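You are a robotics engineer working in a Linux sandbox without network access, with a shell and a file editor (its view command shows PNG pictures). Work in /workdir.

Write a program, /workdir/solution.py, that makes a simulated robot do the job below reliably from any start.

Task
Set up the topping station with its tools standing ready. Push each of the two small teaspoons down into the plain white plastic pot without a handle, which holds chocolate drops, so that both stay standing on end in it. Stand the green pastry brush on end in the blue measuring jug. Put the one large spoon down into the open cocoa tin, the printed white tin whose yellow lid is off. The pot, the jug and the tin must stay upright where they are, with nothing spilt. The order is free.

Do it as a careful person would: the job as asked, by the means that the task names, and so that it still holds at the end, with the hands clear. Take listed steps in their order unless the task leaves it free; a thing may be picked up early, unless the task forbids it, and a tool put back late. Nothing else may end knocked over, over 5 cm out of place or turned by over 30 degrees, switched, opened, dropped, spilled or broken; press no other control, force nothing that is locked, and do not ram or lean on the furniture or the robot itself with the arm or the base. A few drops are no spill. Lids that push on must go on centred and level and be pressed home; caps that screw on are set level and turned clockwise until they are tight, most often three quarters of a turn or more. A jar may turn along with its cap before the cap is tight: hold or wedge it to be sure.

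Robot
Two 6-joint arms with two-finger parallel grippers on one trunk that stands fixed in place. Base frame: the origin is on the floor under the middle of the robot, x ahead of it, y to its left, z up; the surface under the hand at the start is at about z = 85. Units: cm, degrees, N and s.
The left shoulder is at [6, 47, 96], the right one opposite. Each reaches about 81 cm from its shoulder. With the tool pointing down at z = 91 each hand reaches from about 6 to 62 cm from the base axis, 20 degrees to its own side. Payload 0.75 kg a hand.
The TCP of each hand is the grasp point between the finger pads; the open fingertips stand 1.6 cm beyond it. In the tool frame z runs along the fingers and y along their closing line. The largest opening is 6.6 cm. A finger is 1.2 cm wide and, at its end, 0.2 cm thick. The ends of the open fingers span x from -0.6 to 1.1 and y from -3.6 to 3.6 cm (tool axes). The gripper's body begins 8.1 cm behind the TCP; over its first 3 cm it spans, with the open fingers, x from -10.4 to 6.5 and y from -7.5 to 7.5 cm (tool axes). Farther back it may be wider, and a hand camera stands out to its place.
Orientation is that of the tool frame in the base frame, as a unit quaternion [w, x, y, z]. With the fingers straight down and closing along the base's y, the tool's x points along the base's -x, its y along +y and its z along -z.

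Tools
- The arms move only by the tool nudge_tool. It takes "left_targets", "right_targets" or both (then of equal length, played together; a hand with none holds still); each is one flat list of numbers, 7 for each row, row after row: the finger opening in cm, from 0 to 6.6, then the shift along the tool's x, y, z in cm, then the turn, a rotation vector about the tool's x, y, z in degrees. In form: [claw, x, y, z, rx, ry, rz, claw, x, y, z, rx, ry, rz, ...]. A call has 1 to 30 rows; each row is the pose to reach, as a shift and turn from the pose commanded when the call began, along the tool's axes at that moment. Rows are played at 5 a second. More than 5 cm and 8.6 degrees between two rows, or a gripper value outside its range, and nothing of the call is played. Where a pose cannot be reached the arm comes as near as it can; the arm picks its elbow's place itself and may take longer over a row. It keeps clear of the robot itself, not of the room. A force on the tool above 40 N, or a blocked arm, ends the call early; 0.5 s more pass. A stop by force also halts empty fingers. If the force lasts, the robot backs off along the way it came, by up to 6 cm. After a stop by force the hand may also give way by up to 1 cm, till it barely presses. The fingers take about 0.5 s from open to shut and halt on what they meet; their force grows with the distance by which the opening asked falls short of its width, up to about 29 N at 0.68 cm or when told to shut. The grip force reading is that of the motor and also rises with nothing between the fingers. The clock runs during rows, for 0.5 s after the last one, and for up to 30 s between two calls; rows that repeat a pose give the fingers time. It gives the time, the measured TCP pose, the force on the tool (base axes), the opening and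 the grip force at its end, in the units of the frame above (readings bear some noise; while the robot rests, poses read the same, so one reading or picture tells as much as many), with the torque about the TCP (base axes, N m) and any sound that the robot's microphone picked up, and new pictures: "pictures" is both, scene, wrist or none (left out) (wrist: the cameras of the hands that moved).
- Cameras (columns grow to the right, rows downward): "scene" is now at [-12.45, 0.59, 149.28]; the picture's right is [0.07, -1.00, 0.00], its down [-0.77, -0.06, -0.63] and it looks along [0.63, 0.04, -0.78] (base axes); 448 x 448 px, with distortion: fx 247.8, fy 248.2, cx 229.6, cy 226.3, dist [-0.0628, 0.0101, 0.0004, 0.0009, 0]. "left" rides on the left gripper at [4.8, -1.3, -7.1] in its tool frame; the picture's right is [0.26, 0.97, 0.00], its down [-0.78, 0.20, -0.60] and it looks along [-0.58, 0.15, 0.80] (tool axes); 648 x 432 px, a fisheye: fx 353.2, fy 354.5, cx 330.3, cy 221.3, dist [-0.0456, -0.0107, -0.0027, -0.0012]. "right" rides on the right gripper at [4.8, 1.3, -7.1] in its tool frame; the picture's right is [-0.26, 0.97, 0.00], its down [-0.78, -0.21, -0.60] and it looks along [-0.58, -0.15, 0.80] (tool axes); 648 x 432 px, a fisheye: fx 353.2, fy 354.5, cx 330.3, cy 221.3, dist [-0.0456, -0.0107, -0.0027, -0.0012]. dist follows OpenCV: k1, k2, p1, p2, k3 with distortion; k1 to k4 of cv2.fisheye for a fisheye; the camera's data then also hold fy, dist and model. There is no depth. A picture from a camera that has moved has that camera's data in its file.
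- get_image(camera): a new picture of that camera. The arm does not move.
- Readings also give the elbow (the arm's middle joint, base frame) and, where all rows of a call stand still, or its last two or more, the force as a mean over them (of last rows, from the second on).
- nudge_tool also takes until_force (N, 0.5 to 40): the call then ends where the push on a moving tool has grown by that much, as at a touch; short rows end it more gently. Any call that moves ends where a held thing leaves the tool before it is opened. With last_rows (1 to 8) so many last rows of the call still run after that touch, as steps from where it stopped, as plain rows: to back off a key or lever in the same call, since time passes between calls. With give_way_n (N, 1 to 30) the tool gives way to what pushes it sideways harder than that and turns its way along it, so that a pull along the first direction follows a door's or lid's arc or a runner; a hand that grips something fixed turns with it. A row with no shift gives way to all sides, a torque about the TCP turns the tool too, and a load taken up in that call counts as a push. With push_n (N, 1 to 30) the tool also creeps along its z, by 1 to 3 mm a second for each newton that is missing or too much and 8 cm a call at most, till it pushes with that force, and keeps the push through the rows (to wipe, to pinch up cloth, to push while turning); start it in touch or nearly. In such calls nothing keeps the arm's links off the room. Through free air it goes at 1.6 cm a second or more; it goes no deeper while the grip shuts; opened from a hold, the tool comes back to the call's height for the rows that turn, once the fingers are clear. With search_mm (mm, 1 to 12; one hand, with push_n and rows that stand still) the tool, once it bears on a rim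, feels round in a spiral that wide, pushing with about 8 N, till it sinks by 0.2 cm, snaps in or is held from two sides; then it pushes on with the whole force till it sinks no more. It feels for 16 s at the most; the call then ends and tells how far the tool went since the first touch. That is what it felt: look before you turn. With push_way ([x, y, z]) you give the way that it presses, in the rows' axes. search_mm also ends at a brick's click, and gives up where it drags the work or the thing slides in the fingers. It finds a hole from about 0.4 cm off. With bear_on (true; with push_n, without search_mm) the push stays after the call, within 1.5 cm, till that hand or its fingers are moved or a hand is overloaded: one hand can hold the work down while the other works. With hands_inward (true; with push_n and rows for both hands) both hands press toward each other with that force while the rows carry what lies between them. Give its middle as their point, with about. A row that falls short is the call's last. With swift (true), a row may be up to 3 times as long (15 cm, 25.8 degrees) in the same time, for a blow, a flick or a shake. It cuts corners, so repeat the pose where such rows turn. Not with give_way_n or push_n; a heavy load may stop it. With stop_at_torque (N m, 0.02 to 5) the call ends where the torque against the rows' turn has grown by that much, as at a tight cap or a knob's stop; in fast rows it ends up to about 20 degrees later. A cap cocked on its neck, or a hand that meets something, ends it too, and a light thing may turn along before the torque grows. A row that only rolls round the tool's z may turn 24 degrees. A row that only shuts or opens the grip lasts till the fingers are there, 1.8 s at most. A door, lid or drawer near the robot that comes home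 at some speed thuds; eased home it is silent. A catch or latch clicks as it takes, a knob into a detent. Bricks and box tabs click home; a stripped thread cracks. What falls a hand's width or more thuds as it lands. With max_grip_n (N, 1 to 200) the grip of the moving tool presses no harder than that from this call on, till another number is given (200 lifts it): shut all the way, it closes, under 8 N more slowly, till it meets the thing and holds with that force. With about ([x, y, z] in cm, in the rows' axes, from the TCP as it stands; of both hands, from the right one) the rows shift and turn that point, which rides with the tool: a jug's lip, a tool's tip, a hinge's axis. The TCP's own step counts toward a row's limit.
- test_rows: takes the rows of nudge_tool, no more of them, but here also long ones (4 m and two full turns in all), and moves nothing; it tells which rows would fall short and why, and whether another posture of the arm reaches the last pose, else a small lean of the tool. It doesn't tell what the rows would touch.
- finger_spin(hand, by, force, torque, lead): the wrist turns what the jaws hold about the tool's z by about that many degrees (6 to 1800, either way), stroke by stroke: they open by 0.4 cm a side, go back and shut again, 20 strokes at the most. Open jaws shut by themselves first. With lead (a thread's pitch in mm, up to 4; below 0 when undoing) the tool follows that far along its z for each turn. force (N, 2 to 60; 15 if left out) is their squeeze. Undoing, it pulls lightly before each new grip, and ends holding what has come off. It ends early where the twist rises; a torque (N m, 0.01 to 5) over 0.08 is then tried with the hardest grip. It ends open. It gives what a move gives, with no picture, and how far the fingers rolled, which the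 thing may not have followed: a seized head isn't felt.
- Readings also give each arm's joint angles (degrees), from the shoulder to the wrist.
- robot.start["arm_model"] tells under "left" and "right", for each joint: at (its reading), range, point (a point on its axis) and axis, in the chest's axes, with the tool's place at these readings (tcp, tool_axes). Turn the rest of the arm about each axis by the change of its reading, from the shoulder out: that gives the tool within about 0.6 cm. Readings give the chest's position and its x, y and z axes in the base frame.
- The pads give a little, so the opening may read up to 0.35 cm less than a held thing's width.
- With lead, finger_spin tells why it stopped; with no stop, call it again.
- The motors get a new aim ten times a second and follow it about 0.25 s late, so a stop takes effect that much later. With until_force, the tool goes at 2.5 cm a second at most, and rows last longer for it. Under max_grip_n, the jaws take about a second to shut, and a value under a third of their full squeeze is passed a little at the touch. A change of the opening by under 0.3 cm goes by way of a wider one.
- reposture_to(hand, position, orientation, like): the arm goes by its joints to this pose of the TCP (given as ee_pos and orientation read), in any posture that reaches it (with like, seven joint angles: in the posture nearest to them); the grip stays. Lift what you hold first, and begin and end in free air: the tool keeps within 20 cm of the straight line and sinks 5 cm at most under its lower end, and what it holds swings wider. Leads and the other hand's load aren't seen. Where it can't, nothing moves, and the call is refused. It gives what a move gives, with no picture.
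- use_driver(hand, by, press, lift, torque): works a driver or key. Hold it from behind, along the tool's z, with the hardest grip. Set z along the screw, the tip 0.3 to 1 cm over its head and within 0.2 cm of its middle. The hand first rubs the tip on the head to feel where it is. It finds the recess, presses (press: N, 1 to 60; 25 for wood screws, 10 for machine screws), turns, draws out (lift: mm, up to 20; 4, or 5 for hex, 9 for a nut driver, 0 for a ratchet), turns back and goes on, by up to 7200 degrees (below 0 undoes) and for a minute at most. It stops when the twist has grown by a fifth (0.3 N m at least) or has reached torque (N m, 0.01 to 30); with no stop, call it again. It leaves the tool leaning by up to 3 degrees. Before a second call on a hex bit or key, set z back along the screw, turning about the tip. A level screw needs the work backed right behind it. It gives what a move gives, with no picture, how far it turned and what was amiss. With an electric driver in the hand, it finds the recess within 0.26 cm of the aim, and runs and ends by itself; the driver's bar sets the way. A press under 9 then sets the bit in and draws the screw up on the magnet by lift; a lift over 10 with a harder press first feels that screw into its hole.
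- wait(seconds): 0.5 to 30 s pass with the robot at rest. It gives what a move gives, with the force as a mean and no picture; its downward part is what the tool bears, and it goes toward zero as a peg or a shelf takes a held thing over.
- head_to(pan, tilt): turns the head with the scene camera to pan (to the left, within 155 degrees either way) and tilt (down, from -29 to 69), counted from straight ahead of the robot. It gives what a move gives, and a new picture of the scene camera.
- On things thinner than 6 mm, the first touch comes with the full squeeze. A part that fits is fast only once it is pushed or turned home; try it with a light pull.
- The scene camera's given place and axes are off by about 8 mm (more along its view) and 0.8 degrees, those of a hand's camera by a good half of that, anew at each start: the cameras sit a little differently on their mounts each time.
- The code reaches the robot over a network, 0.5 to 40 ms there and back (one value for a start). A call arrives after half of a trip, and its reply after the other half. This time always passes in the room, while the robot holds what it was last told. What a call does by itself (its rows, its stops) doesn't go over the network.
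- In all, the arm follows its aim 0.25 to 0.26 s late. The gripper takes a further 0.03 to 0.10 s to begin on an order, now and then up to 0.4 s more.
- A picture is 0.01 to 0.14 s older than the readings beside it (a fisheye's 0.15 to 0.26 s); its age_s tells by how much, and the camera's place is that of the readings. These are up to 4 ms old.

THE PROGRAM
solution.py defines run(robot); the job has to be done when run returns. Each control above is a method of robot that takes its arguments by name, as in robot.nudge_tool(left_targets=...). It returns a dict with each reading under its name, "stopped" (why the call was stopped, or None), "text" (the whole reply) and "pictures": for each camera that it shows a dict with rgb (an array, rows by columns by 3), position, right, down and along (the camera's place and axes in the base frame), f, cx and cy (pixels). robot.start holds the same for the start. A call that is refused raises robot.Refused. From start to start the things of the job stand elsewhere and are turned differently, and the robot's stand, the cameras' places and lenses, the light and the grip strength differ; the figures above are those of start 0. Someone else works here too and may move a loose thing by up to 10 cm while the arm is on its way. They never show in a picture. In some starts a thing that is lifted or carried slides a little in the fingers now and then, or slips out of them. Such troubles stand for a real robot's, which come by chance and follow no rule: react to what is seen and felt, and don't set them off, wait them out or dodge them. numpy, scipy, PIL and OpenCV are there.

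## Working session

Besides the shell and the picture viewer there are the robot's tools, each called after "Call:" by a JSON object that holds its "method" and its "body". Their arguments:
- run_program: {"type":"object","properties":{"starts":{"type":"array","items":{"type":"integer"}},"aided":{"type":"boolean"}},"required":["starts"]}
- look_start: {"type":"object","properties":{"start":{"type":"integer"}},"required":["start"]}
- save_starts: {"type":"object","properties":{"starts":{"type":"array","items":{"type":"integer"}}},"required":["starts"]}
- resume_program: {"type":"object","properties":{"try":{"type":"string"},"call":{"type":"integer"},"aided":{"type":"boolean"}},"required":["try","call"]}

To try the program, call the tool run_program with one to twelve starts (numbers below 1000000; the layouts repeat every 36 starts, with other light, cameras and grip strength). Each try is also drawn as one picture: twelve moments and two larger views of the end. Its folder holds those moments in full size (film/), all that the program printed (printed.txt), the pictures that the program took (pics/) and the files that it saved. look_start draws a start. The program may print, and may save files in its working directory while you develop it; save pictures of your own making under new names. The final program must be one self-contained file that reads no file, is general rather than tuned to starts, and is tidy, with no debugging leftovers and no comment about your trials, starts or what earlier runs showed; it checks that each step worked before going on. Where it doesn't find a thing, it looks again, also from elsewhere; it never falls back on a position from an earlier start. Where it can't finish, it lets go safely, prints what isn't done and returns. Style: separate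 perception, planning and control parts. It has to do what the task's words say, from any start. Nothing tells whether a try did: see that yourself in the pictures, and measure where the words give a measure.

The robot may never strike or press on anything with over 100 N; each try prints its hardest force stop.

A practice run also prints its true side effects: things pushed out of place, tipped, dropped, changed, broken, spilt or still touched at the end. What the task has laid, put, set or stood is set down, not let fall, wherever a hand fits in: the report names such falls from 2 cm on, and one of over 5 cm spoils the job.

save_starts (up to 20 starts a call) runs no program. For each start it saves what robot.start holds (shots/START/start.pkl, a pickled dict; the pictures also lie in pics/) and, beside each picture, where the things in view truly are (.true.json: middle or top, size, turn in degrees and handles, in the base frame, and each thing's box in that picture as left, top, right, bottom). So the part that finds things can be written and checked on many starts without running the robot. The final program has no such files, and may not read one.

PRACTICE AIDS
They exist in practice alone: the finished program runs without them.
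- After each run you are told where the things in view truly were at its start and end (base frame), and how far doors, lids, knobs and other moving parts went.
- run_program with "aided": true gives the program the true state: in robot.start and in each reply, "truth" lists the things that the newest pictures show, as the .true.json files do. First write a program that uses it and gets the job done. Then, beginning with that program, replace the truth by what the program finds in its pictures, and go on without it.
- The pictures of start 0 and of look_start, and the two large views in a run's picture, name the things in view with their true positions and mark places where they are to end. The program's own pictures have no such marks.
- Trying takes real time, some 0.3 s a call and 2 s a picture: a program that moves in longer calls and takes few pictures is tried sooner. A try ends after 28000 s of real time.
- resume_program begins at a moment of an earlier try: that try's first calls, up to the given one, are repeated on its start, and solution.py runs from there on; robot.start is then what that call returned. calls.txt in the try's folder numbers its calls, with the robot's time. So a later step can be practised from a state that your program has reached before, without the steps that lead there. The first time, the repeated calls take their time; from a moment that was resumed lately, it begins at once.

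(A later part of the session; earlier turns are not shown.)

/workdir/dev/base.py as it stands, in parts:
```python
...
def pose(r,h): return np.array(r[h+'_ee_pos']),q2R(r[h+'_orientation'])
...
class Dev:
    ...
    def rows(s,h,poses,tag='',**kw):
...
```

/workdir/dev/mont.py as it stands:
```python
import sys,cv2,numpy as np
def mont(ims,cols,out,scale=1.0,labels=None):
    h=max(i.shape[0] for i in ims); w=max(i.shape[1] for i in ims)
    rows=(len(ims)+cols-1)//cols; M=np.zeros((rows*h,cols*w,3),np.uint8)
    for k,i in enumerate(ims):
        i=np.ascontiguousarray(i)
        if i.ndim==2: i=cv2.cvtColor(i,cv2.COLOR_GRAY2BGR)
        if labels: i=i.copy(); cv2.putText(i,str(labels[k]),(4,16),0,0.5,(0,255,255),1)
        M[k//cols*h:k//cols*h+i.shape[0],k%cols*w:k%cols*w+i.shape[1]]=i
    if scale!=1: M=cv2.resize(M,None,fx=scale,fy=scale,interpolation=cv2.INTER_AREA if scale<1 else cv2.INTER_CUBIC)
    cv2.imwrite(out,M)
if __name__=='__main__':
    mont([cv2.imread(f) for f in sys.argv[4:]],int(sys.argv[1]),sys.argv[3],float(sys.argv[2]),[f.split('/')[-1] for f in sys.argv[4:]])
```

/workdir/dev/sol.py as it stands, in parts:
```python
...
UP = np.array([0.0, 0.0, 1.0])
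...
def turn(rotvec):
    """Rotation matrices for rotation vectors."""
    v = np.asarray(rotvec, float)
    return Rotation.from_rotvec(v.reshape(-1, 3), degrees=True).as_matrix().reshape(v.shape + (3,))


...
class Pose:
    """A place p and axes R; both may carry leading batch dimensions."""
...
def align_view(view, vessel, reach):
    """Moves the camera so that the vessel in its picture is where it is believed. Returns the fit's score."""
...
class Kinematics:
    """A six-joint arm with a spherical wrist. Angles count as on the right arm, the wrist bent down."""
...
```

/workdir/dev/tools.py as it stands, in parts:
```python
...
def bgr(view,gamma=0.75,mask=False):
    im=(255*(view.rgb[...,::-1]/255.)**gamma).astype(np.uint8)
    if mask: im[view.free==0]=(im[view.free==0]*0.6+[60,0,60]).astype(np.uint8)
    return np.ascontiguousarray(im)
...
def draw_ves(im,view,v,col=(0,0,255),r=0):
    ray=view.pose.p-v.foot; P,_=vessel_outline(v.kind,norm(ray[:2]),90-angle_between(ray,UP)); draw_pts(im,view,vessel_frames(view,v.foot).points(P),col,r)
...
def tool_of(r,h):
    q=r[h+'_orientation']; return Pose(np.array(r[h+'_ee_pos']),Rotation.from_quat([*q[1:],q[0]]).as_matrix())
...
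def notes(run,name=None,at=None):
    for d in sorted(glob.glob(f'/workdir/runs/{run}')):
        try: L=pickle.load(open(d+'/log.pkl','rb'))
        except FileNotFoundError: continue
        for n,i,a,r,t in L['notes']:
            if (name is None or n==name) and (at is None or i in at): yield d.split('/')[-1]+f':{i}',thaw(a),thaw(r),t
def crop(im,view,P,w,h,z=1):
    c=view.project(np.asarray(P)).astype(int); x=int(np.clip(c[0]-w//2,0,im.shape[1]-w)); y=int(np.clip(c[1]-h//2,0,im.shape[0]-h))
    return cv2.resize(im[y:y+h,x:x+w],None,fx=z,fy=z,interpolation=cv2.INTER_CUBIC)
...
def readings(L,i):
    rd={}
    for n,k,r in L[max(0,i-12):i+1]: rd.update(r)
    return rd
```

View /workdir/runs/021_start25/film.png

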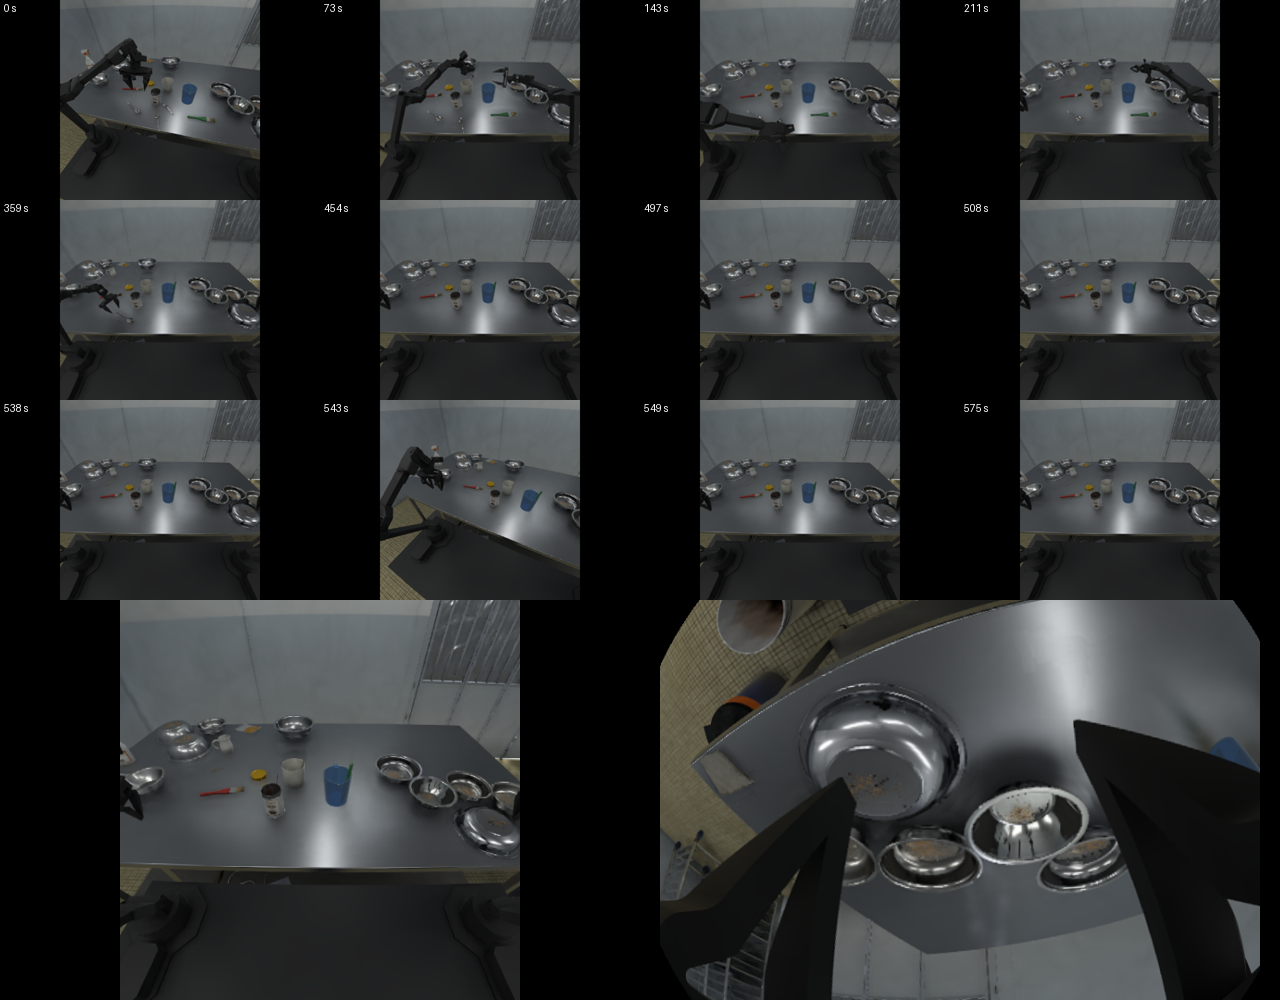

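```bash
cd /workdir; for s in 29 19; do echo == $s; grep -v "handle 0.[5-9]\|vessels\|show d\[0. 0. 0.\]" runs/021_start$s/trace.txt | cut -c1-130; done; cat dev/t_log.py
```

```text
== 29
[4]  scene t0.62(36,-13,39) t0.51(48,-14,94) b0.50(36,-33,-68) s0.30(49,23,-147)
[4]  plan teaspoon right side 1 tilt 28 roll 0 hold 3.1 cost 3.7 
[7]    wrist t0.41(33,-15,30) t0.39(44,-18,89) s0.15(28,-8,81)
[7]  plan teaspoon right side 1 tilt 28 roll 0 hold 3.1 cost 3.2 
[12]    handle 0.30 [1.3 2.4] 4 z85.0
[23]    handle 0.43 [ 3. -0.] -3 z84.5
[37]   taken 0.73 hold 3.2
[37]    stand cost 3.0
[39]    align 0.71
[39]    show d[-2.7 -3.   3. ] r[0. 0. 0.] gap 3.2
[43]    side 0.49 off [-1.  -0.4  0. ] rot [ 7.8 -7.5]
[43]    dist 0.36 off [-0.1  0.3  0. ] rot [2. 1.]
[43]    belief2 [-4.  -0.9 26.1] tilt 102 ERR [-0.3  0.1 -0.3] true tilt 92
[46]    side 0.38 off [0.6 0.3 0.5] rot [-5.2  4.7]
[46]    dist 0.41 off [-0.1  0.3 -0.1] rot [-3.1 -1.7]
[46]    belief2 [-1.5  0.4 23.1] tilt 90 ERR [ 0.1 -0.   0.1] true tilt 89
[49]    side 0.51 off [-0.5 -0.3 -0.1] rot [ 1.6 -1.4]
[49]    dist 0.38 off [-0.1  0.1  0. ] rot [0.9 0.5]
[49]    belief2 [-1.8  1.2 22.9] tilt 97 ERR [-0.3 -0.   0. ] true tilt 92
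[71]    lowered [-0.   0.2  0.9] open 0.73 error [-1.2  0.2  0.4]
[74]    standing 0.34 lean 10 placed [-2.7  1.8  8.2] true (array([-2.4,  2.6,  7.5]), 83)
[78]  scene b0.52(35,-34,-68) t0.48(47,-16,95) s0.29(49,22,-146) s0.15(33,-34,-74)
[78]  plan teaspoon right side 1 tilt 36 roll 0 hold 3.1 cost 3.5 
[80]    wrist t0.52(45,-13,92) t0.23(37,-35,112)
[80]  plan teaspoon right side 1 tilt 36 roll 0 hold 3.1 cost 3.4 
[95]   taken 0.76 hold 3.0
[95]    stand cost 2.8
[97]    align 0.63
[97]    show d[-2.7 -5.   0. ] r[-3.8  9.3 12. ] gap 3.6
[101]    side 0.40 off [0.9 0.1 0. ] rot [-0.3  0.9]
[101]    dist 0.45 off [-0.1  0.4 -0. ] rot [-3.9 -0.6]
[101]    belief2 [-1.2 -5.8 23. ] tilt 87 ERR [ 0.1 -0.  -1. ] true tilt 89
[104]    side 0.47 off [-1.2 -0.3  0.7] rot [ 0.6 -5.2]
[104]    dist 0.30 off [-0.3  1.2  0.4] rot [1.  0.2]
[104]    belief2 [-1.9 -0.5 23.8] tilt 104 ERR [-0.3  0.  -0.5] true tilt 101
[107]    side 0.43 off [ 0.4  0.1 -0.1] rot [-0.1  0.9]
[107]    dist 0.39 off [ 0.  -0.2 -0. ] rot [0.9 0.2]
[107]    belief2 [-0.4 -1.6 22.8] tilt 98 ERR [-0.3  0.2 -0.5] true tilt 97
[126]    lowered [ 0.1 -0.   0.5] open 0.76 error [-0.3  1.3  0.9]
[129]    standing 0.41 lean 32 placed [-1.6 -2.9  7.8] true (array([-2.7, -2.8,  7.3]), 105)
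[133]  scene b0.51(36,-34,-68) s0.29(49,22,-146) s0.21(66,-14,162) s0.15(33,-34,-73)
[133]  plan brush right side 1 tilt -4 roll 0 hold 3.4 cost 0.9 
[135]    wrist b0.50(33,-33,-76)
[135]  plan brush right side 1 tilt -4 roll 0 hold 3.4 cost 0.9 
[152] TROUBLE ('the right arm was stopped: stopped in row 4 (right hand): the held thing left the tool; the commanded pose is now 
[157]  scene b0.50(35,-34,-66) s0.29(49,22,-147) s0.16(33,-34,-72)
[157]  plan brush right side -1 tilt 5 roll 0 hold 3.4 cost 0.9 
[159]    wrist b0.69(33,-34,-72)
[159]  plan brush right side -1 tilt 5 roll 0 hold 3.4 cost 0.8 
[173]    handle 0.49 [-0.   0.5] 0 z85.1 frozen
[176]   taken 2.21 hold 3.6
[176]    stand cost 0.7
[178]    align 0.58
[182]    side 0.66 off [ 0.2  0.1 -0. ] rot [ 1.9 -2.7]
[182]    dist 0.66 off [ 0.3 -0.5 -0.4] rot [-5.2 -3.2]
[182]    belief2 [ 3.   0.4 29.6] tilt 85 ERR [-0.1 -0.5 -0.4] true tilt 84
[185]    side 0.71 off [ 0.   0.  -0.3] rot [ 0.2 -0.3]
[185]    dist 0.75 off [-0.1  0.1 -0. ] rot [-1.3 -0.8]
[185]    belief2 [ 1.7  1.2 29.2] tilt 82 ERR [-0.  -0.3 -0.6] true tilt 82
[210]    lowered [-0.  -0.2  0.3] open 2.21 error [ 0.5 -0.2 -0.7]
[213]    standing 0.64 lean 12 placed [ 3.1  2.2 11.1] true (array([ 2.8,  3. , 10.6]), 77)
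[217]  scene s0.29(48,22,-146)
[217]  plan spoon left side 1 tilt 5 roll 0 hold 5.6 cost 2.1 
[219]    wrist s0.65(49,22,-146) s0.16(50,18,5)
[219]  plan spoon left side 1 tilt 5 roll 0 hold 5.6 cost 2.2 
[238]   taken 0.96 hold 5.8
[238]    stand cost 2.5
[240]    align 0.54
[240]    show d[-2.8 -2.9  0. ] r[  0.  -0. -12.] gap 3.6
[244]    side 0.63 off [ 0.9 -0.9 -0.1] rot [-2.9 -2.2]
[244]    dist 0.19 off [ 0.9  0.7 -0.1] rot [ 2.  -2.4]
[244]    belief1 [-2.2 -2.8 26.8] tilt 106 ERR [-0.9 -1.2 -0.4] true tilt 107
[244]    show d[-2.9  2.8  0. ] r[ -0.  -0. -12.] gap 4.1
[247]    side 0.54 off [ 0.1 -0.1  0.5] rot [-0.2 -0.1]
[247]    dist 0.30 off [ 0.9  1.1 -0. ] rot [-0.7  0.6]
[247]    belief2 [-2.4  4.8 27.1] tilt 103 ERR [ 0.1 -0.2  0.1] true tilt 104
[250]    side 0.59 off [-0.   0.  -0.3] rot [0.2 0.1]
[250]    dist 0.19 off [ 0.8  0.8 -0. ] rot [-1.4  1.4]
[250]    belief1 [-0.9  1.1 26.6] tilt 102 ERR [ 0.1 -0.2 -0.1] true tilt 103
[271]    lowered [-0.2 -0.2 -0.1] open 0.96 error [2.  0.1 0.1]
[274]    standing 0.40 lean 11 placed [-1.3  1.2  9.6] true (array([-0.4,  1.3, 10. ]), 99)
[278]  scene 
== 19
[4]  scene b0.54(30,-24,-58) t0.52(28,-4,-111) s0.43(38,7,104) t0.39(49,-17,7) s0.22(28,-26,-63)
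[4]  plan teaspoon right side 1 tilt 0 roll 0 hold 5.0 cost 5.2 RELAY
[6]    wrist t0.63(27,-4,-114) s0.52(37,6,97) t0.34(44,-18,-179) t0.19(21,-5,82)
[6]  plan teaspoon right side 1 tilt 0 roll 0 hold 5.0 cost 5.1 RELAY
[23]   taken 0.6 hold 5.1
[40]  scene b0.58(29,-26,-58) t0.50(38,-9,-12) s0.45(38,6,104) t0.40(48,-18,6) s0.18(27,-26,-62)
[40]  plan teaspoon right side -1 tilt 36 roll 0 hold 3.1 cost 1.0 
[42]    wrist t0.48(34,-9,-16) t0.33(42,-17,-1) s0.24(48,-32,124) s0.20(37,-3,-94)
[42]  plan teaspoon right side -1 tilt 36 roll 0 hold 3.1 cost 1.0 
[47]    handle 0.48 [1.2 0. ] 2 z85.0
[59]    handle 0.40 [1.7 0.1] 5 z84.3
[72]   taken 0.75 hold 3.2
[72]    stand cost 0.8
[74]    align 0.71
[74]    show d[-4. -4.  0.] r[-0.1 10.  -0. ] gap 3.8
[78]    side 0.43 off [-0.   0.   0.3] rot [  2.1 -35.2]
[78]    dist 0.52 off [ 0.  -0.1 -0.1] rot [-0.6 -0. ]
[78]    belief2 [ 0.9 -3.1 22.8] tilt 112 ERR [-0.1 -0.7  0. ] true tilt 113
[81]    side 0.60 off [ 0.2 -0.  -0.1] rot [ 0.  -0.2]
[81]    dist 0.65 off [-0.  -0.2 -0.2] rot [-1.5  0. ]
[81]    belief2 [-1.3  0.5 22.6] tilt 102 ERR [ 0.  -0.7 -0.1] true tilt 104
[101] TROUBLE ('the right arm was stopped: stopped in row 3 (right hand): the held thing left the tool; the commanded pose is now 
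[105]    standing 0.27 lean 6 placed [-2.   2.7  6.9] true (array([-1. ,  3.8,  7.4]), 108)
[109]  scene b0.56(29,-26,-58) s0.43(37,6,104) t0.38(47,-18,6) s0.21(27,-28,-65)
[109]  plan teaspoon right side 1 tilt 36 roll 0 hold 3.1 cost 1.3 
[111]    wrist t0.51(47,-19,1) s0.23(30,-23,-54)
[111]  plan teaspoon right side 1 tilt 36 roll 0 hold 3.1 cost 1.3 
[116]    handle 0.33 [ 0.1 -2.4] -7 z85.0
[128]    handle 0.16 [ 1.2 -1.3] 13 z84.5
[128] TROUBLE ('the teaspoon is no longer under the hand',)
[132]  scene b0.55(29,-26,-58) t0.44(54,-21,4) s0.43(37,6,103) s0.18(26,-26,-63) t0.16(71,-54,-163)
[132]  plan teaspoon right side -1 tilt 36 roll 0 hold 3.1 cost 5.8 
[134]    wrist t0.41(54,-21,-2)
[134]  plan teaspoon right side -1 tilt 36 roll 0 hold 3.1 cost 5.4 
[139]    handle 0.46 [ 0.4 -0.4] -0 z85.0
[149]    handle 0.39 [ 0.9 -0.1] 2 z84.8
[158]    handle 0.41 [-0.   0.1] -1 z84.9
[161]   taken 0.16 hold 3.5
[161]    stand cost 2.4
[163]    align 0.55
[167]    side 0.50 off [-2.  -0.1 -1.2] rot [ 5.5 -6.6]
[167]    side 0.37 off [-2.7 -0.2 -0.6] rot [ 14.  -16.7]
[167]    dist 0.59 off [-0.   0.8 -0.1] rot [-7.1 -0.2]
[167]    dist 0.30 off [ 0.  -0.  -0.1] rot [-3.4 -0.1]
[167]    belief2 [ 0.1  1.3 21.4] tilt 97 ERR [-0.5 -0.4  0. ] true tilt 97
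[170]    side 0.55 off [-0.2 -0.  -0.4] rot [ 2.  -2.4]
[170]    side 0.45 off [-0.8 -0.1  0.2] rot [ 10.7 -13.1]
[170]    dist 0.70 off [-0.   0.4 -0.1] rot [-4.6 -0.3]
[170]    dist 0.48 off [-0.   0.1 -0.3] rot [-10.4  -0.7]
[170]    belief2 [ 1.5  0.9 22.2] tilt 94 ERR [-0.7 -0.2 -0.4] true tilt 91
[191]    lowered [ 0.1  0.3 -0.4] open 0.16 error [-2.2  1.1 -1.8]
[194]    standing 0.10 lean 9 placed [2.7 1.9 7. ] true (array([3.2, 2.2, 7.3]), 84)
[198]  scene b0.56(29,-27,-58) s0.44(38,5,103) s0.15(27,-27,-64)
[198]  plan brush right side -1 tilt 14 roll 0 hold 3.4 cost 0.1 
[200]    wrist b0.60(27,-25,-63)
[200]  plan brush right side -1 tilt 14 roll 0 hold 3.4 cost 0.1 
[216]    handle 0.40 [-0.   0.3] 1 z84.8 frozen
[219]   taken 2.13 hold 3.5
[219]    stand cost 0.0
[221]    align 0.49
[225]    side 0.75 off [-0.8 -0.  -1.2] rot [ 1.7 -2.6]
[225]    dist 0.55 off [-0.   0.6 -0. ] rot [-1.6 -0. ]
[225]    belief2 [ 1.   2.  28.6] tilt 84 ERR [-0.3 -0.   0.7] true tilt 80
[248]    lowered [0.2 0.3 0.5] open 2.12 error [-0.8  0.6 -1.2]
[251]    standing 0.72 lean 8 placed [ 3.1  3.1 11.3] true (array([ 2.8,  3.2, 10.7]), 81)
[255]  scene s0.45(38,5,103) t0.16(45,-57,-53)
[255]  plan spoon right side 1 tilt 23 roll 0 hold 5.6 cost 0.9 
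[257]    wrist s0.40(37,9,101) s0.19(21,12,80)
[257]  plan spoon right side 1 tilt 32 roll 0 hold 5.6 cost 1.3 
[279] TROUBLE ('the right arm was stopped: stopped in row 8 (right hand): the held thing left the tool; the commanded pose is now 
[284]  scene s0.35(38,4,105) t0.18(73,-54,-162)
[284]  plan spoon right side -1 tilt 23 roll 0 hold 5.6 cost 1.1 
[286]    wrist s0.41(37,8,104) s0.19(21,6,81) t0.16(21,25,-78)
[286]  plan spoon right side -1 tilt 32 roll 0 hold 5.6 cost 1.5 
[291]    handle 0.47 [-0.4 -0.5] -3 z85.0
[297]    handle 0.46 [0.  0.6] 1 z85.8 frozen
[306]    handle 0.44 [ 0. -0.] -1 z86.1 frozen
[309] TROUBLE ('the right arm was stopped: stopped in row 8 (right hand): the held thing left the tool; the commanded pose is now 
[314]  scene s0.35(39,2,107) t0.20(45,-57,-53)
[314]  plan spoon right side 1 tilt 23 roll 0 hold 5.6 cost 0.8 
[316]    wrist s0.51(39,4,99)
[316]  plan spoon right side 1 tilt 23 roll 0 hold 5.6 cost 0.7 
[332]   taken 0.16 hold 5.3
[332]    stand cost 0.3
[334]    align 0.55
[338]    side 0.64 off [-0.1 -0.1 -1.7] rot [ 17.  -12.2]
[338]    side 0.58 off [-0.5 -0.3 -1.8] rot [ 23.5 -16.8]
[338]    dist 0.57 off [-0.8  1.2  0.1] rot [-1.1 -0.8]
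[338]    dist 0.44 off [ 0.5 -0.7 -0.1] rot [-1.5 -1. ]
[338]    belief2 [-1.3  3.  24.9] tilt 105 ERR [ 0.3 -0.3 -0.6] true tilt 109
[341]    side 0.53 off [0.  0.  0.9] rot [-2.1  1.9]
[341]    side 0.44 off [-0.4 -0.2  0.8] rot [ 4.4 -3.8]
[341]    dist 0.41 off [ 0.2 -0.4 -0. ] rot [-1.4 -0.7]
[341]    dist 0.41 off [ 1.4 -2.7 -0.1] rot [-0.8 -0.4]
[341]    belief2 [-1.1 -1.1 27.6] tilt 100 ERR [-0.3 -0.2  0.1] true tilt 102
[345]    side 0.57 off [0. 0. 0.] rot [-1.3  1.1]
[345]    side 0.51 off [-0.4 -0.2 -0.5] rot [ 5.7 -4.9]
[345]    dist 0.48 off [-0.2  0.3  0. ] rot [-0.8 -0.4]
[345]    dist 0.42 off [ 0.9 -1.6 -0.1] rot [-3.  -1.6]
[345]    belief2 [-1.4 -0.4 26.7] tilt 99 ERR [-0.3 -0.2  0.2] true tilt 101
[365]    lowered [ 0.2 -0.1  0.3] open 0.16 error [-0.9  1.2 -0.7]
[368]    standing 0.57 lean 17 placed [-1.3 -0.3 10. ] true (array([-2.1, -0.3,  9.8]), 97)
[372]  scene t0.15(45,-57,-53)
from tools import *
# t_log.py run hand from to
L=pickle.load(open(f'/workdir/runs/{sys.argv[1]}/log.pkl','rb'))['log']; h=sys.argv[2]
for i in range(int(sys.argv[3]),int(sys.argv[4])+1):
    n,k,r=L[i]
    if n=='nudge_tool': print(i,len(list(k.values())[0])//7,'claw',list(k.values())[0][0],r[h+'_ee_pos'],r[h+'_opening'],r[h+'_grasp_force'],r[h+'_force'],(r['stopped'] or '')[:50],r.get('sound',''))
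```

```bash
cd /workdir/dev; rm -f m.png; cat > x.py <<'EOF'
from tools import *
ims=[]
for tag,a,r,T in notes('021_start106','align_view',at=(100,170,176,329,396,571)):
    v,ves,reach=a; p0=v.pose; im=bgr(v); draw_ves(im,v,ves,(255,0,0)); s=align_view(v,ves,reach); draw_ves(im,v,ves)
    print(tag,s,p0.p,v.pose.p-p0.p); ims.append(crop(im,v,ves.mouth-3*UP,220,200,2))
cv2.imwrite('m.png',np.vstack([np.hstack(ims[:3]),np.hstack(ims[3:])]))
EOF
OMP_NUM_THREADS=1 timeout 300 python3 x.py
```

```text
021_start106:100 0.26717218262544706 [ 59.25 -20.67 119.28] [-0.22 -3.62  6.1 ]
021_start106:170 0.233324157162818 [ 59.2  -20.13 119.35] [-0.49 -2.33  3.99]
021_start106:176 0.16438419741777988 [ 60.42 -20.48 119.63] [ 0.67 -4.85 -4.08]
021_start106:329 0.20191131530856965 [ 59.48 -20.63 119.12] [-0.53 -1.35  7.87]
021_start106:396 0.16388973189622222 [ 59.91 -20.7  119.13] [ 1.01 -5.59 -6.29]
021_start106:571 0.2466077535603773 [ 59.48 -20.5  119.15] [-0.57 -2.71  7.28]
```

View /workdir/dev/m.png

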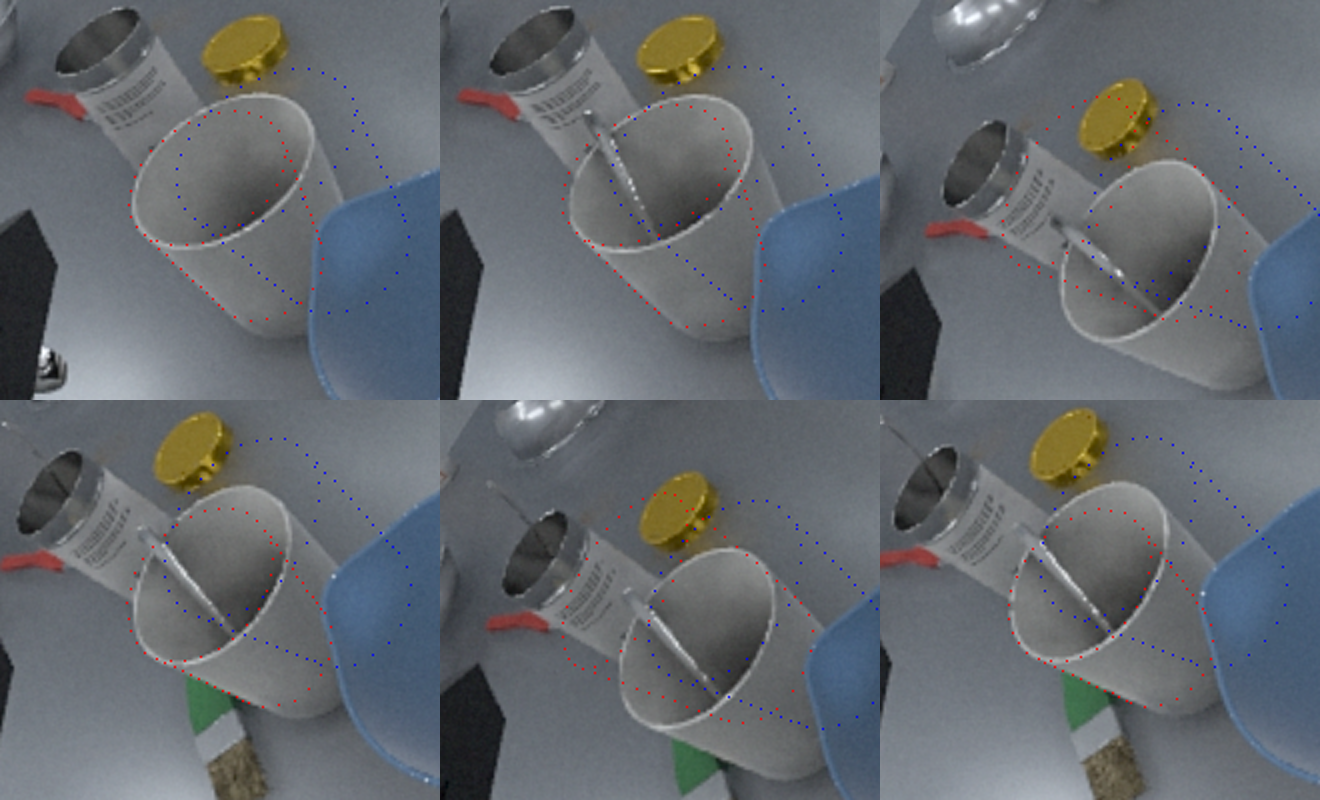

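```bash
cd /workdir/dev; python3 t_log.py 021_start106 left 23 28; echo; python3 t_log.py 021_start106 right 233 241; echo; python3 t_log.py 021_start29 right 148 153; echo; python3 t_log.py 021_start19 right 275 280;python3 t_log.py 021_start19 right 305 310; echo;  python3 t_log.py 021_start19 right 95 102; tail -12 ../runs/021_start106/trace.txt | cut -c1-150; grep -c "left the tool" ../runs/0{17,19,20,21}*/printed.txt | tr '\n' ' ' | sed 's#../runs/##g; s#/printed.txt##g'
```

```text
23 1 claw 3.4 [49.17, 13.19, 86.36] 3.36 0.1 [-6.9, 4.6, 5.4]  
25 2 claw 0.0 [49.39, 13.32, 86.37] 0.72 17.6 [-6.4, 4.9, 2.0]  
26 4 claw 0.0 [49.58, 13.35, 88.5] 0.72 18.1 [-1.0, -0.6, -8.7]  
27 8 claw 0.0 [49.78, 13.27, 97.24] 0.0 25.6 [6.0, -4.9, 5.1] stopped in row 8 (left hand): the held thing left  
28 2 claw 1.3 [49.75, 13.28, 97.22] 1.29 0.0 [5.3, -3.1, 2.3]  

234 2 claw 0.0 [37.27, -9.32, 86.54] 2.25 32.8 [-8.0, -10.1, 0.1]  
235 4 claw 0.0 [37.21, -9.38, 88.58] 2.25 33.3 [-2.7, -4.1, -8.7]  
236 8 claw 0.0 [37.0, -9.37, 97.44] 2.25 33.0 [-2.4, -3.0, -9.9]  
237 26 claw 6.6 [36.99, -9.29, 97.84] 2.25 33.2 [3.1, 2.8, -4.8]  
239 30 claw 0.0 [38.97, -8.66, 117.18] 0.0 25.1 [3.7, 2.7, 7.2] stopped in row 12 (right hand): the held thing lef 
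240 26 claw 6.6 [38.94, -8.64, 116.96] 0.0 25.7 [-0.1, -0.7, 2.3]  
241 2 claw 1.3 [38.9, -8.64, 116.87] 1.29 0.1 [5.3, 5.3, 8.5]  

148 1 claw 5.4 [32.05, -27.3, 86.86] 5.35 0.0 [1.6, 1.6, 4.1]  
150 2 claw 0.0 [31.94, -27.38, 86.83] 2.21 24.1 [2.7, 0.8, 4.6]  
151 4 claw 0.0 [31.83, -27.53, 88.62] 2.34 0.0 [-0.4, 0.3, -10.3]  
152 8 claw 0.0 [31.99, -27.37, 90.93] 0.0 18.5 [2.2, 1.0, 7.4] stopped in row 4 (right hand): the held thing left 
153 2 claw 1.3 [31.94, -27.4, 90.81] 1.29 0.0 [0.4, 0.6, 4.9]  

275 1 claw 3.6 [40.11, 0.59, 87.58] 3.63 0.7 [-0.4, -4.5, 6.6]  
277 2 claw 0.0 [40.02, 0.61, 87.52] 0.97 22.9 [3.4, 1.8, 5.8]  
278 4 claw 0.0 [39.98, 0.67, 89.53] 0.97 22.8 [-0.3, 0.0, -8.5]  
279 8 claw 0.0 [40.1, 0.65, 98.45] 0.0 26.1 [7.9, 6.5, 4.9] stopped in row 8 (right hand): the held thing left 
280 2 claw 1.3 [40.1, 0.64, 98.42] 1.3 0.0 [4.6, 4.1, 3.6]  
305 1 claw 3.6 [40.22, 1.04, 87.93] 3.7 2.2 [-2.5, -5.7, 9.8]  
307 2 claw 0.0 [40.09, 1.13, 87.84] 0.86 23.0 [-6.4, -7.9, 7.5]  
308 4 claw 0.0 [40.03, 1.13, 89.75] 0.86 22.7 [-0.5, -0.3, -8.1]  
309 8 claw 0.0 [40.06, 1.11, 98.71] 0.0 25.0 [9.7, 9.0, 4.5] stopped in row 8 (right hand): the held thing left 
310 2 claw 1.3 [40.06, 1.05, 98.68] 1.3 0.1 [-8.5, -8.2, -4.5]  

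95 2 claw 0.0 [53.05, -25.59, 97.66] 0.76 17.3 [2.3, 0.9, 7.8]  
96 2 claw 0.0 [53.14, -25.57, 97.28] 0.76 18.3 [1.8, 2.1, 7.4]  
97 2 claw 0.0 [53.25, -25.49, 97.23] 0.76 18.1 [6.5, 4.4, 11.8]  
98 2 claw 0.0 [53.32, -25.42, 97.14] 0.77 18.3 [6.5, 5.3, 14.7]  
99 2 claw 0.0 [53.34, -25.32, 97.08] 0.78 18.6 [6.8, 5.8, 16.9]  
100 1 claw 0.0 [53.02, -25.53, 97.07] 0.42 6.4 [-5.9, -1.6, 1.3]  
101 3 claw 0.0 [53.04, -25.52, 97.18] 0.0 25.8 [-6.1, -2.9, -3.7] stopped in row 3 (right hand): the held thing left 
102 2 claw 1.3 [53.09, -25.55, 97.2] 1.3 0.2 [5.7, 2.4, 2.7]  
[581]  scene b0.37(62,15,-126)
[581] TROUBLE ('the vessels do not stand still',)
[610]  vessels jug0.66[ 67.5 -10.5] tin0.60[71.5 28.2] pot0.41[67.8  8.1] shift [-1.  -0.6]
[610]  scene b0.38(62,15,-126) t0.37(30,29,-78)
[610]  plan teaspoon left side -1 tilt 36 roll 0 hold 3.1 cost 12.2 
[612]    wrist t0.47(31,31,-79) t0.25(24,32,84) s0.24(21,15,87) s0.23(21,30,88)
[612]  plan teaspoon left side -1 tilt 36 roll 0 hold 3.1 cost 12.2 
[614]    handle 0.69 [ 0.3 -0.9] -1 z85.0
[617]    handle 0.60 [0.3 0. ] -0 z85.0
[629]    handle 0.50 [0.6 0.1] 0 z84.7
[638]    handle 0.51 [0. 0.] 0 z84.8
[641] TROUBLE ('the left arm was stopped: stopped in row 8 (left hand): the held thing left the tool; the commanded pose is now the measured one',)
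017_start103:0 017_start40:0 017_start50:0 017_start74:0 019_start102:0 019_start105:3 019_start73:0 019_start78:1 019_start79:0 019_start80:0 019_start82:0 019_start84:0 019_start88:1 019_start90:1 019_start92:0 019_start95:0 020_start17:0 020_start19:0 020_start20:0 020_start25:0 020_start26:0 020_start29:2 021_start106:3 021_start114:0 021_start19:2 021_start25:0 021_start28:0 021_start29:1 
```

```bash
cd /workdir/dev; cat > x.py <<'EOF'
from tools import *
L=pickle.load(open('/workdir/runs/021_start106/log.pkl','rb'))['log']
st=L[0][2]; K=Kinematics(st['arm_model']['right'],np.array(st['chest position']))
n,k,r=L[239]; rows=np.array(k['right_targets']).reshape(-1,7); t0=tool_of(readings(L,238),'right')
P=t0@Pose(rows[:,1:4],turn(rows[:,4:]))
for i in range(len(rows)): print(i+1,P.p[i],P.R[i,:,2],P.R[i,:,0])
print(r['text'][:900])
for i in (239,240,241,242,243,244):
    for t in L[i][2].get('truth') or []:
        if 'brush' in t['name']: print(i,t['name'],t['centre'],t['yaw'])
EOF
python3 x.py
```

```text
1 [37.16 -9.11 98.26] [-0.07 -0.02 -1.  ] [-0.91 -0.4   0.07]
2 [ 37.55  -8.8  100.05] [-0.06  0.05 -1.  ] [-0.91 -0.41  0.04]
3 [ 37.9   -8.54 101.9 ] [-0.05  0.11 -0.99] [-0.91 -0.41  0.  ]
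4 [ 38.22  -8.34 103.82] [-0.05  0.17 -0.98] [-0.91 -0.41 -0.03]
5 [ 38.5   -8.2  105.79] [-0.04  0.24 -0.97] [-0.91 -0.41 -0.07]
6 [ 38.74  -8.13 107.82] [-0.02  0.3  -0.95] [-0.9  -0.41 -0.11]
7 [ 38.92  -8.12 109.9 ] [-0.01  0.36 -0.93] [-0.9  -0.41 -0.15]
8 [ 39.04  -8.17 112.02] [ 0.    0.42 -0.91] [-0.89 -0.41 -0.19]
9 [ 39.1   -8.3  114.18] [ 0.02  0.47 -0.88] [-0.88 -0.41 -0.24]
10 [ 39.09  -8.49 116.37] [ 0.03  0.52 -0.85] [-0.87 -0.4  -0.28]
11 [ 39.    -8.75 118.59] [ 0.05  0.57 -0.82] [-0.86 -0.39 -0.33]
12 [ 38.83  -9.07 120.83] [ 0.07  0.62 -0.78] [-0.85 -0.38 -0.37]
13 [ 38.57  -9.46 123.08] [ 0.08  0.67 -0.74] [-0.83 -0.37 -0.42]
14 [ 39.28  -8.92 120.95] [ 0.05  0.65 -0.76] [-0.84 -0.38 -0.38]
15 [ 40.14  -8.32 121.29] [ 0.06  0.69 -0.72] [-0.81 -0.39 -0.44]
16 [ 41.05  -7.8  121.69] [ 0.06  0.74 -0.67] [-0.77 -0.4  -0.5 ]
17 [ 42.03  -7.38 122.13] [ 0.07  0.78 -0.62] [-0.72 -0.39 -0.57]
18 [ 43.07  -7.05 122.62] [ 0.08  0.81 -0.57] [-0.68 -0.38 -0.63]
19 [ 44.17  -6.84 123.15] [ 0.1   0.85 -0.52] [-0.63 -0.35 -0.69]
20 [ 45.34  -6.74 123.7 ] [ 0.12  0.88 -0.47] [-0.58 -0.32 -0.75]
21 [ 46.57  -6.75 124.26] [ 0.14  0.9  -0.41] [-0.53 -0.28 -0.8 ]
22 [ 47.86  -6.9  124.83] [ 0.17  0.92 -0.36] [-0.48 -0.24 -0.84]
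23 [ 49.21  -7.17 125.4 ] [ 0.2   0.93 -0.3 ] [-0.43 -0.19 -0.88]
24 [ 50.62  -7.57 125.95] [ 0.23  0.94 -0.25] [-0.37 -0.15 -0.92]
25 [ 52.08  -8.11 126.47] [ 0.27  0.94 -0.19] [-0.32 -0.1  -0.94]
26 [ 53.58  -8.79 126.96] [ 0.31  0.94 -0.14] [-0.26 -0.06 -0.96]
27 [ 55.11  -9.61 127.4 ] [ 0.35  0.93 -0.09] [-0.2  -0.02 -0.98]
28 [ 56.67 -10.56 127.79] [ 0.4   0.92 -0.04] [-0.14  0.01 -0.99]
29 [ 58.25 -11.66 128.11] [0.44 0.9  0.  ] [-0.08  0.04 -1.  ]
30 [ 59.67 -11.87 126.64] [0.47 0.88 0.01] [-0.06  0.04 -1.  ]
clock: 444.3
left_ee_pos: [60.06, 11.42, 117.85]
left_orientation: [0.322, 0.761, -0.292, 0.482]
left_force: [9.7, -3.9, 6.1]
left_torque: [0.19, 0.15, -0.23]
left_opening: 6.57
left_grasp_force: 0.0
left_joint angles: [25.0, 24.5, 0.0, 58.7, 48.1, 39.1, 141.4]
left_elbow: [22.21, 39.4, 120.79]
right_ee_pos: [38.97, -8.66, 117.18]
right_orientation: [0.09, -0.236, 0.931, 0.264]
right_force: [3.7, 2.7, 7.2]
right_torque: [0.36, -0.18, -0.1]
right_opening: 0.0
right_grasp_force: 25.1
right_joint angles: [40.8, 17.1, 0.0, 51.2, 22.1, 87.6, 16.1]
right_elbow: [17.01, -37.5, 122.89]
right joints allow a turn about the tool's z of: [150.0, -190.0]
chest position: [-0.03, 0.01, 95.98]
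chest axes: [[1.0, 0.0, 0.0], [0.0, 1.0, 0.0], [0.0, 0.0, 1.0]]
head pan, tilt: [-0.1, 44.0]
heard: thud
stopped in row 12 (right hand): the held thing left the tool; the commanded pose is now the measured one
239 pastry brush [61.7, 15.4, 85.5] -126.0
240 pastry brush [61.7, 15.4, 85.5] -126.0
241 pastry brush [61.7, 15.4, 85.5] -126.0
242 pastry brush [61.7, 15.4, 85.5] -126.0
243 pastry brush [61.7, 15.4, 85.5] -126.0
244 pastry brush [61.7, 15.4, 85.5] -126.0
```

```bash
cd /workdir/dev; cat t_rand.py t_block.py; cat > x.py <<'EOF'
from tools import *
for d in sorted(glob.glob('/workdir/runs/01[3-9]*/log.pkl')+glob.glob('/workdir/runs/02*/log.pkl')):
    L=pickle.load(open(d,'rb'))['log']
    for i,(n,k,r) in enumerate(L):
        if 'left the tool' in (r.get('stopped') or ''):
            h='left' if 'left_targets' in k else 'right'; p=np.array(r[h+'_ee_pos'])
            later=[t for j in range(i,min(i+7,len(L))) for t in L[j][2].get('truth') or [] if t['name'] in('teaspoon','spoon','pastry brush') ]
            print(d.split('/')[-2],i,p,r['stopped'][11:18],L[i-1][2].get(h+'_opening'),L[i-1][2].get(h+'_grasp_force'))
EOF
timeout 500 python3 x.py
```

```text
from t_block import *
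def one(s):
    K,T,U,V,eye=setup(s); rng=np.random.default_rng(s); out=[]
    for k in (BRUSH,SPOON): V[k.vessel].holds=(Utensil(k,Pose(np.array([0,0,k.length]),turn_y(90))),)
    tea=[u for u in U if u.kind is TEASPOON]; T.lying=[]
    for n in range(200):
        u=tea[n%2]; m=u.pose.point([7,0,0])+heading(rng.uniform(0,360))*rng.uniform(4,10); R=turn_z(u.yaw+rng.uniform(-20,20)); w=Utensil(TEASPOON,Pose(m-7*R[:,0],R))
        gaps=[norm((w.spine(14)-v.foot)[:,:2])-v.kind.foot_radius for v in V.values()]
        if min((g-TEASPOON.half_width(np.linspace(0,14,14))).min() for g in gaps)<1 or w.spine()[:,0].min()<24: continue
        gap=min(g[:9].min() for g in gaps)
        if gap>9: out.append((s,gap,0)); continue
        p=plan(K,T,w,eye); out.append((s,gap,np.inf if p is None else p.cost))
        if p is None or p.cost>16: print(s,p and round(p.cost),w.middle.round(),round(w.yaw),round(gap,1),{k.name:(v.foot[:2].round(),w.pose.inverse().point(v.foot)[:2].round()) for k,v in V.items()},V[JUG].handle_bearings,flush=True)
        if sum(o[1]<=9 for o in out)>=3 or len(out)>30: break
    return out[:31]
if __name__=='__main__':
    with Pool(2) as p: R=np.array([x for o in p.map(one,range(36),1) for x in o])
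    for a,b in ((0,3),(3,5),(5,7),(7,9)):
        r=R[(R[:,1]>a)&(R[:,1]<=b)]; print(a,b,len(r),'none',np.isinf(r[:,2]).sum(),'>14:',(r[:,2]>14).sum(),'median',np.median(r[:,2]).round(1))
    print('all',len(R),'none',np.isinf(R[:,2]).sum())
from tools import *
from multiprocessing import Pool
def setup(s):
    st,U,V=shot(s); K={h:Kinematics(st['arm_model'][h],np.array(st['chest position'])) for h in HANDS}
    T=Table(); T.vessels=V; T.lying=list(U); T.edge=Pose(np.array([24,0,85.]),np.eye(3)); eye=np.array(st['pictures']['scene']['position'])
    return K,T,U,V,eye
def plan(K,T,u,eye):
    rooms={h:Room(T.columns(),body_balls(K[o],PARKED,finger_balls(6.6))) for h,o in zip(HANDS,HANDS[::-1])}
    keep=T.lying; T.lying=[x for x in keep if x is not u]
    p=plan_pick(K,rooms,u,T.vessels[u.kind.vessel],eye,T.bare_poses(u.kind),[]); T.lying=keep
    return p
def show(p): return 'NONE    ' if p is None else f'{p.hand[0]}{p.cost:5.1f}'+('R ' if p.relay else '  ')
def one(s):
    K,T,U,V,eye=setup(s); out=f'{s:2d}'
    for u in sorted(U,key=lambda u:u.kind.length):
        for v in V.values(): v.holds=()
        a=plan(K,T,u,eye)
        for k in (BRUSH,SPOON):
            if k is not u.kind: V[k.vessel].holds=(Utensil(k,Pose(np.array([0,0,k.length]),turn_y(90))),)
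        b=plan(K,T,u,eye)
        gap=min(norm((u.spine()[:8]-v.foot)[:,:2]).min()-v.kind.rim_radius for v in V.values())
        out+=f' | {u.kind.name[0]} g{gap:4.1f} {show(a)}{show(b)}'
    return out
if __name__=='__main__':
    with Pool(2) as p:
        for o in p.imap(one,list(map(int,sys.argv[1:])) or range(36)): print(o,flush=True)
013_start38 131 [40.04  0.74 96.63] row 8 ( 0.58 22.5
013_start41 62 [ 39.75 -14.05  96.78] row 8 ( 2.3 33.0
013_start41 87 [ 39.92 -11.89  97.57] row 8 ( 2.16 33.1
013_start41 379 [48.32 33.15 97.7 ] row 9 ( 0.96 22.2
013_start58 172 [30.73 -1.12 97.74] row 8 ( 0.61 19.0
013_start58 370 [ 41.95 -10.38  89.01] row 6 ( 0.61 18.1
013_start64 123 [36.33 28.06 96.23] row 8 ( 0.93 22.7
019_start105 86 [26.9   7.55 97.24] row 8 ( 0.98 24.3
019_start105 111 [24.69  7.08 88.46] row 4 ( 1.01 23.7
019_start105 136 [32.86 -4.18 97.42] row 8 ( 0.59 16.8
019_start78 206 [61.07 -3.7  97.55] row 2 ( 0.68 23.7
019_start88 82 [35.19 22.27 97.21] row 8 ( 0.98 22.9
019_start90 143 [28.16 22.99 96.73] row 8 ( 0.75 21.8
020_start26 170 [ 66.06 -21.51  97.81] row 1 ( 0.73 16.8
020_start29 23 [ 31.77 -28.12  95.74] row 7 ( 2.21 24.5
020_start29 194 [ 31.48 -18.71  96.17] row 8 ( 0.73 16.5
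021_start106 27 [49.78 13.27 97.24] row 8 ( 0.72 18.1
021_start106 239 [ 38.97  -8.66 117.18] row 12  None None
021_start106 641 [29.03 33.58 97.59] row 8 ( 0.75 25.0
021_start19 101 [ 53.04 -25.52  97.18] row 3 ( 0.42 6.4
021_start19 279 [40.1   0.65 98.45] row 8 ( 0.97 22.8
021_start19 309 [40.06  1.11 98.71] row 8 ( 0.86 22.7
021_start29 152 [ 31.99 -27.37  90.93] row 4 ( 2.34 0.0
```

```bash
cd /workdir && ls && wc -l src/*.py
```

```text
dev
pics
runs
shots
solution.py
src
start0
  246 src/00_head.py
  259 src/10_view.py
  107 src/11_flat.py
  125 src/12_vessel.py
  136 src/13_held.py
  155 src/14_table.py
  179 src/20_arm.py
  208 src/21_plan.py
  231 src/30_control.py
  490 src/40_job.py
 2136 total
```

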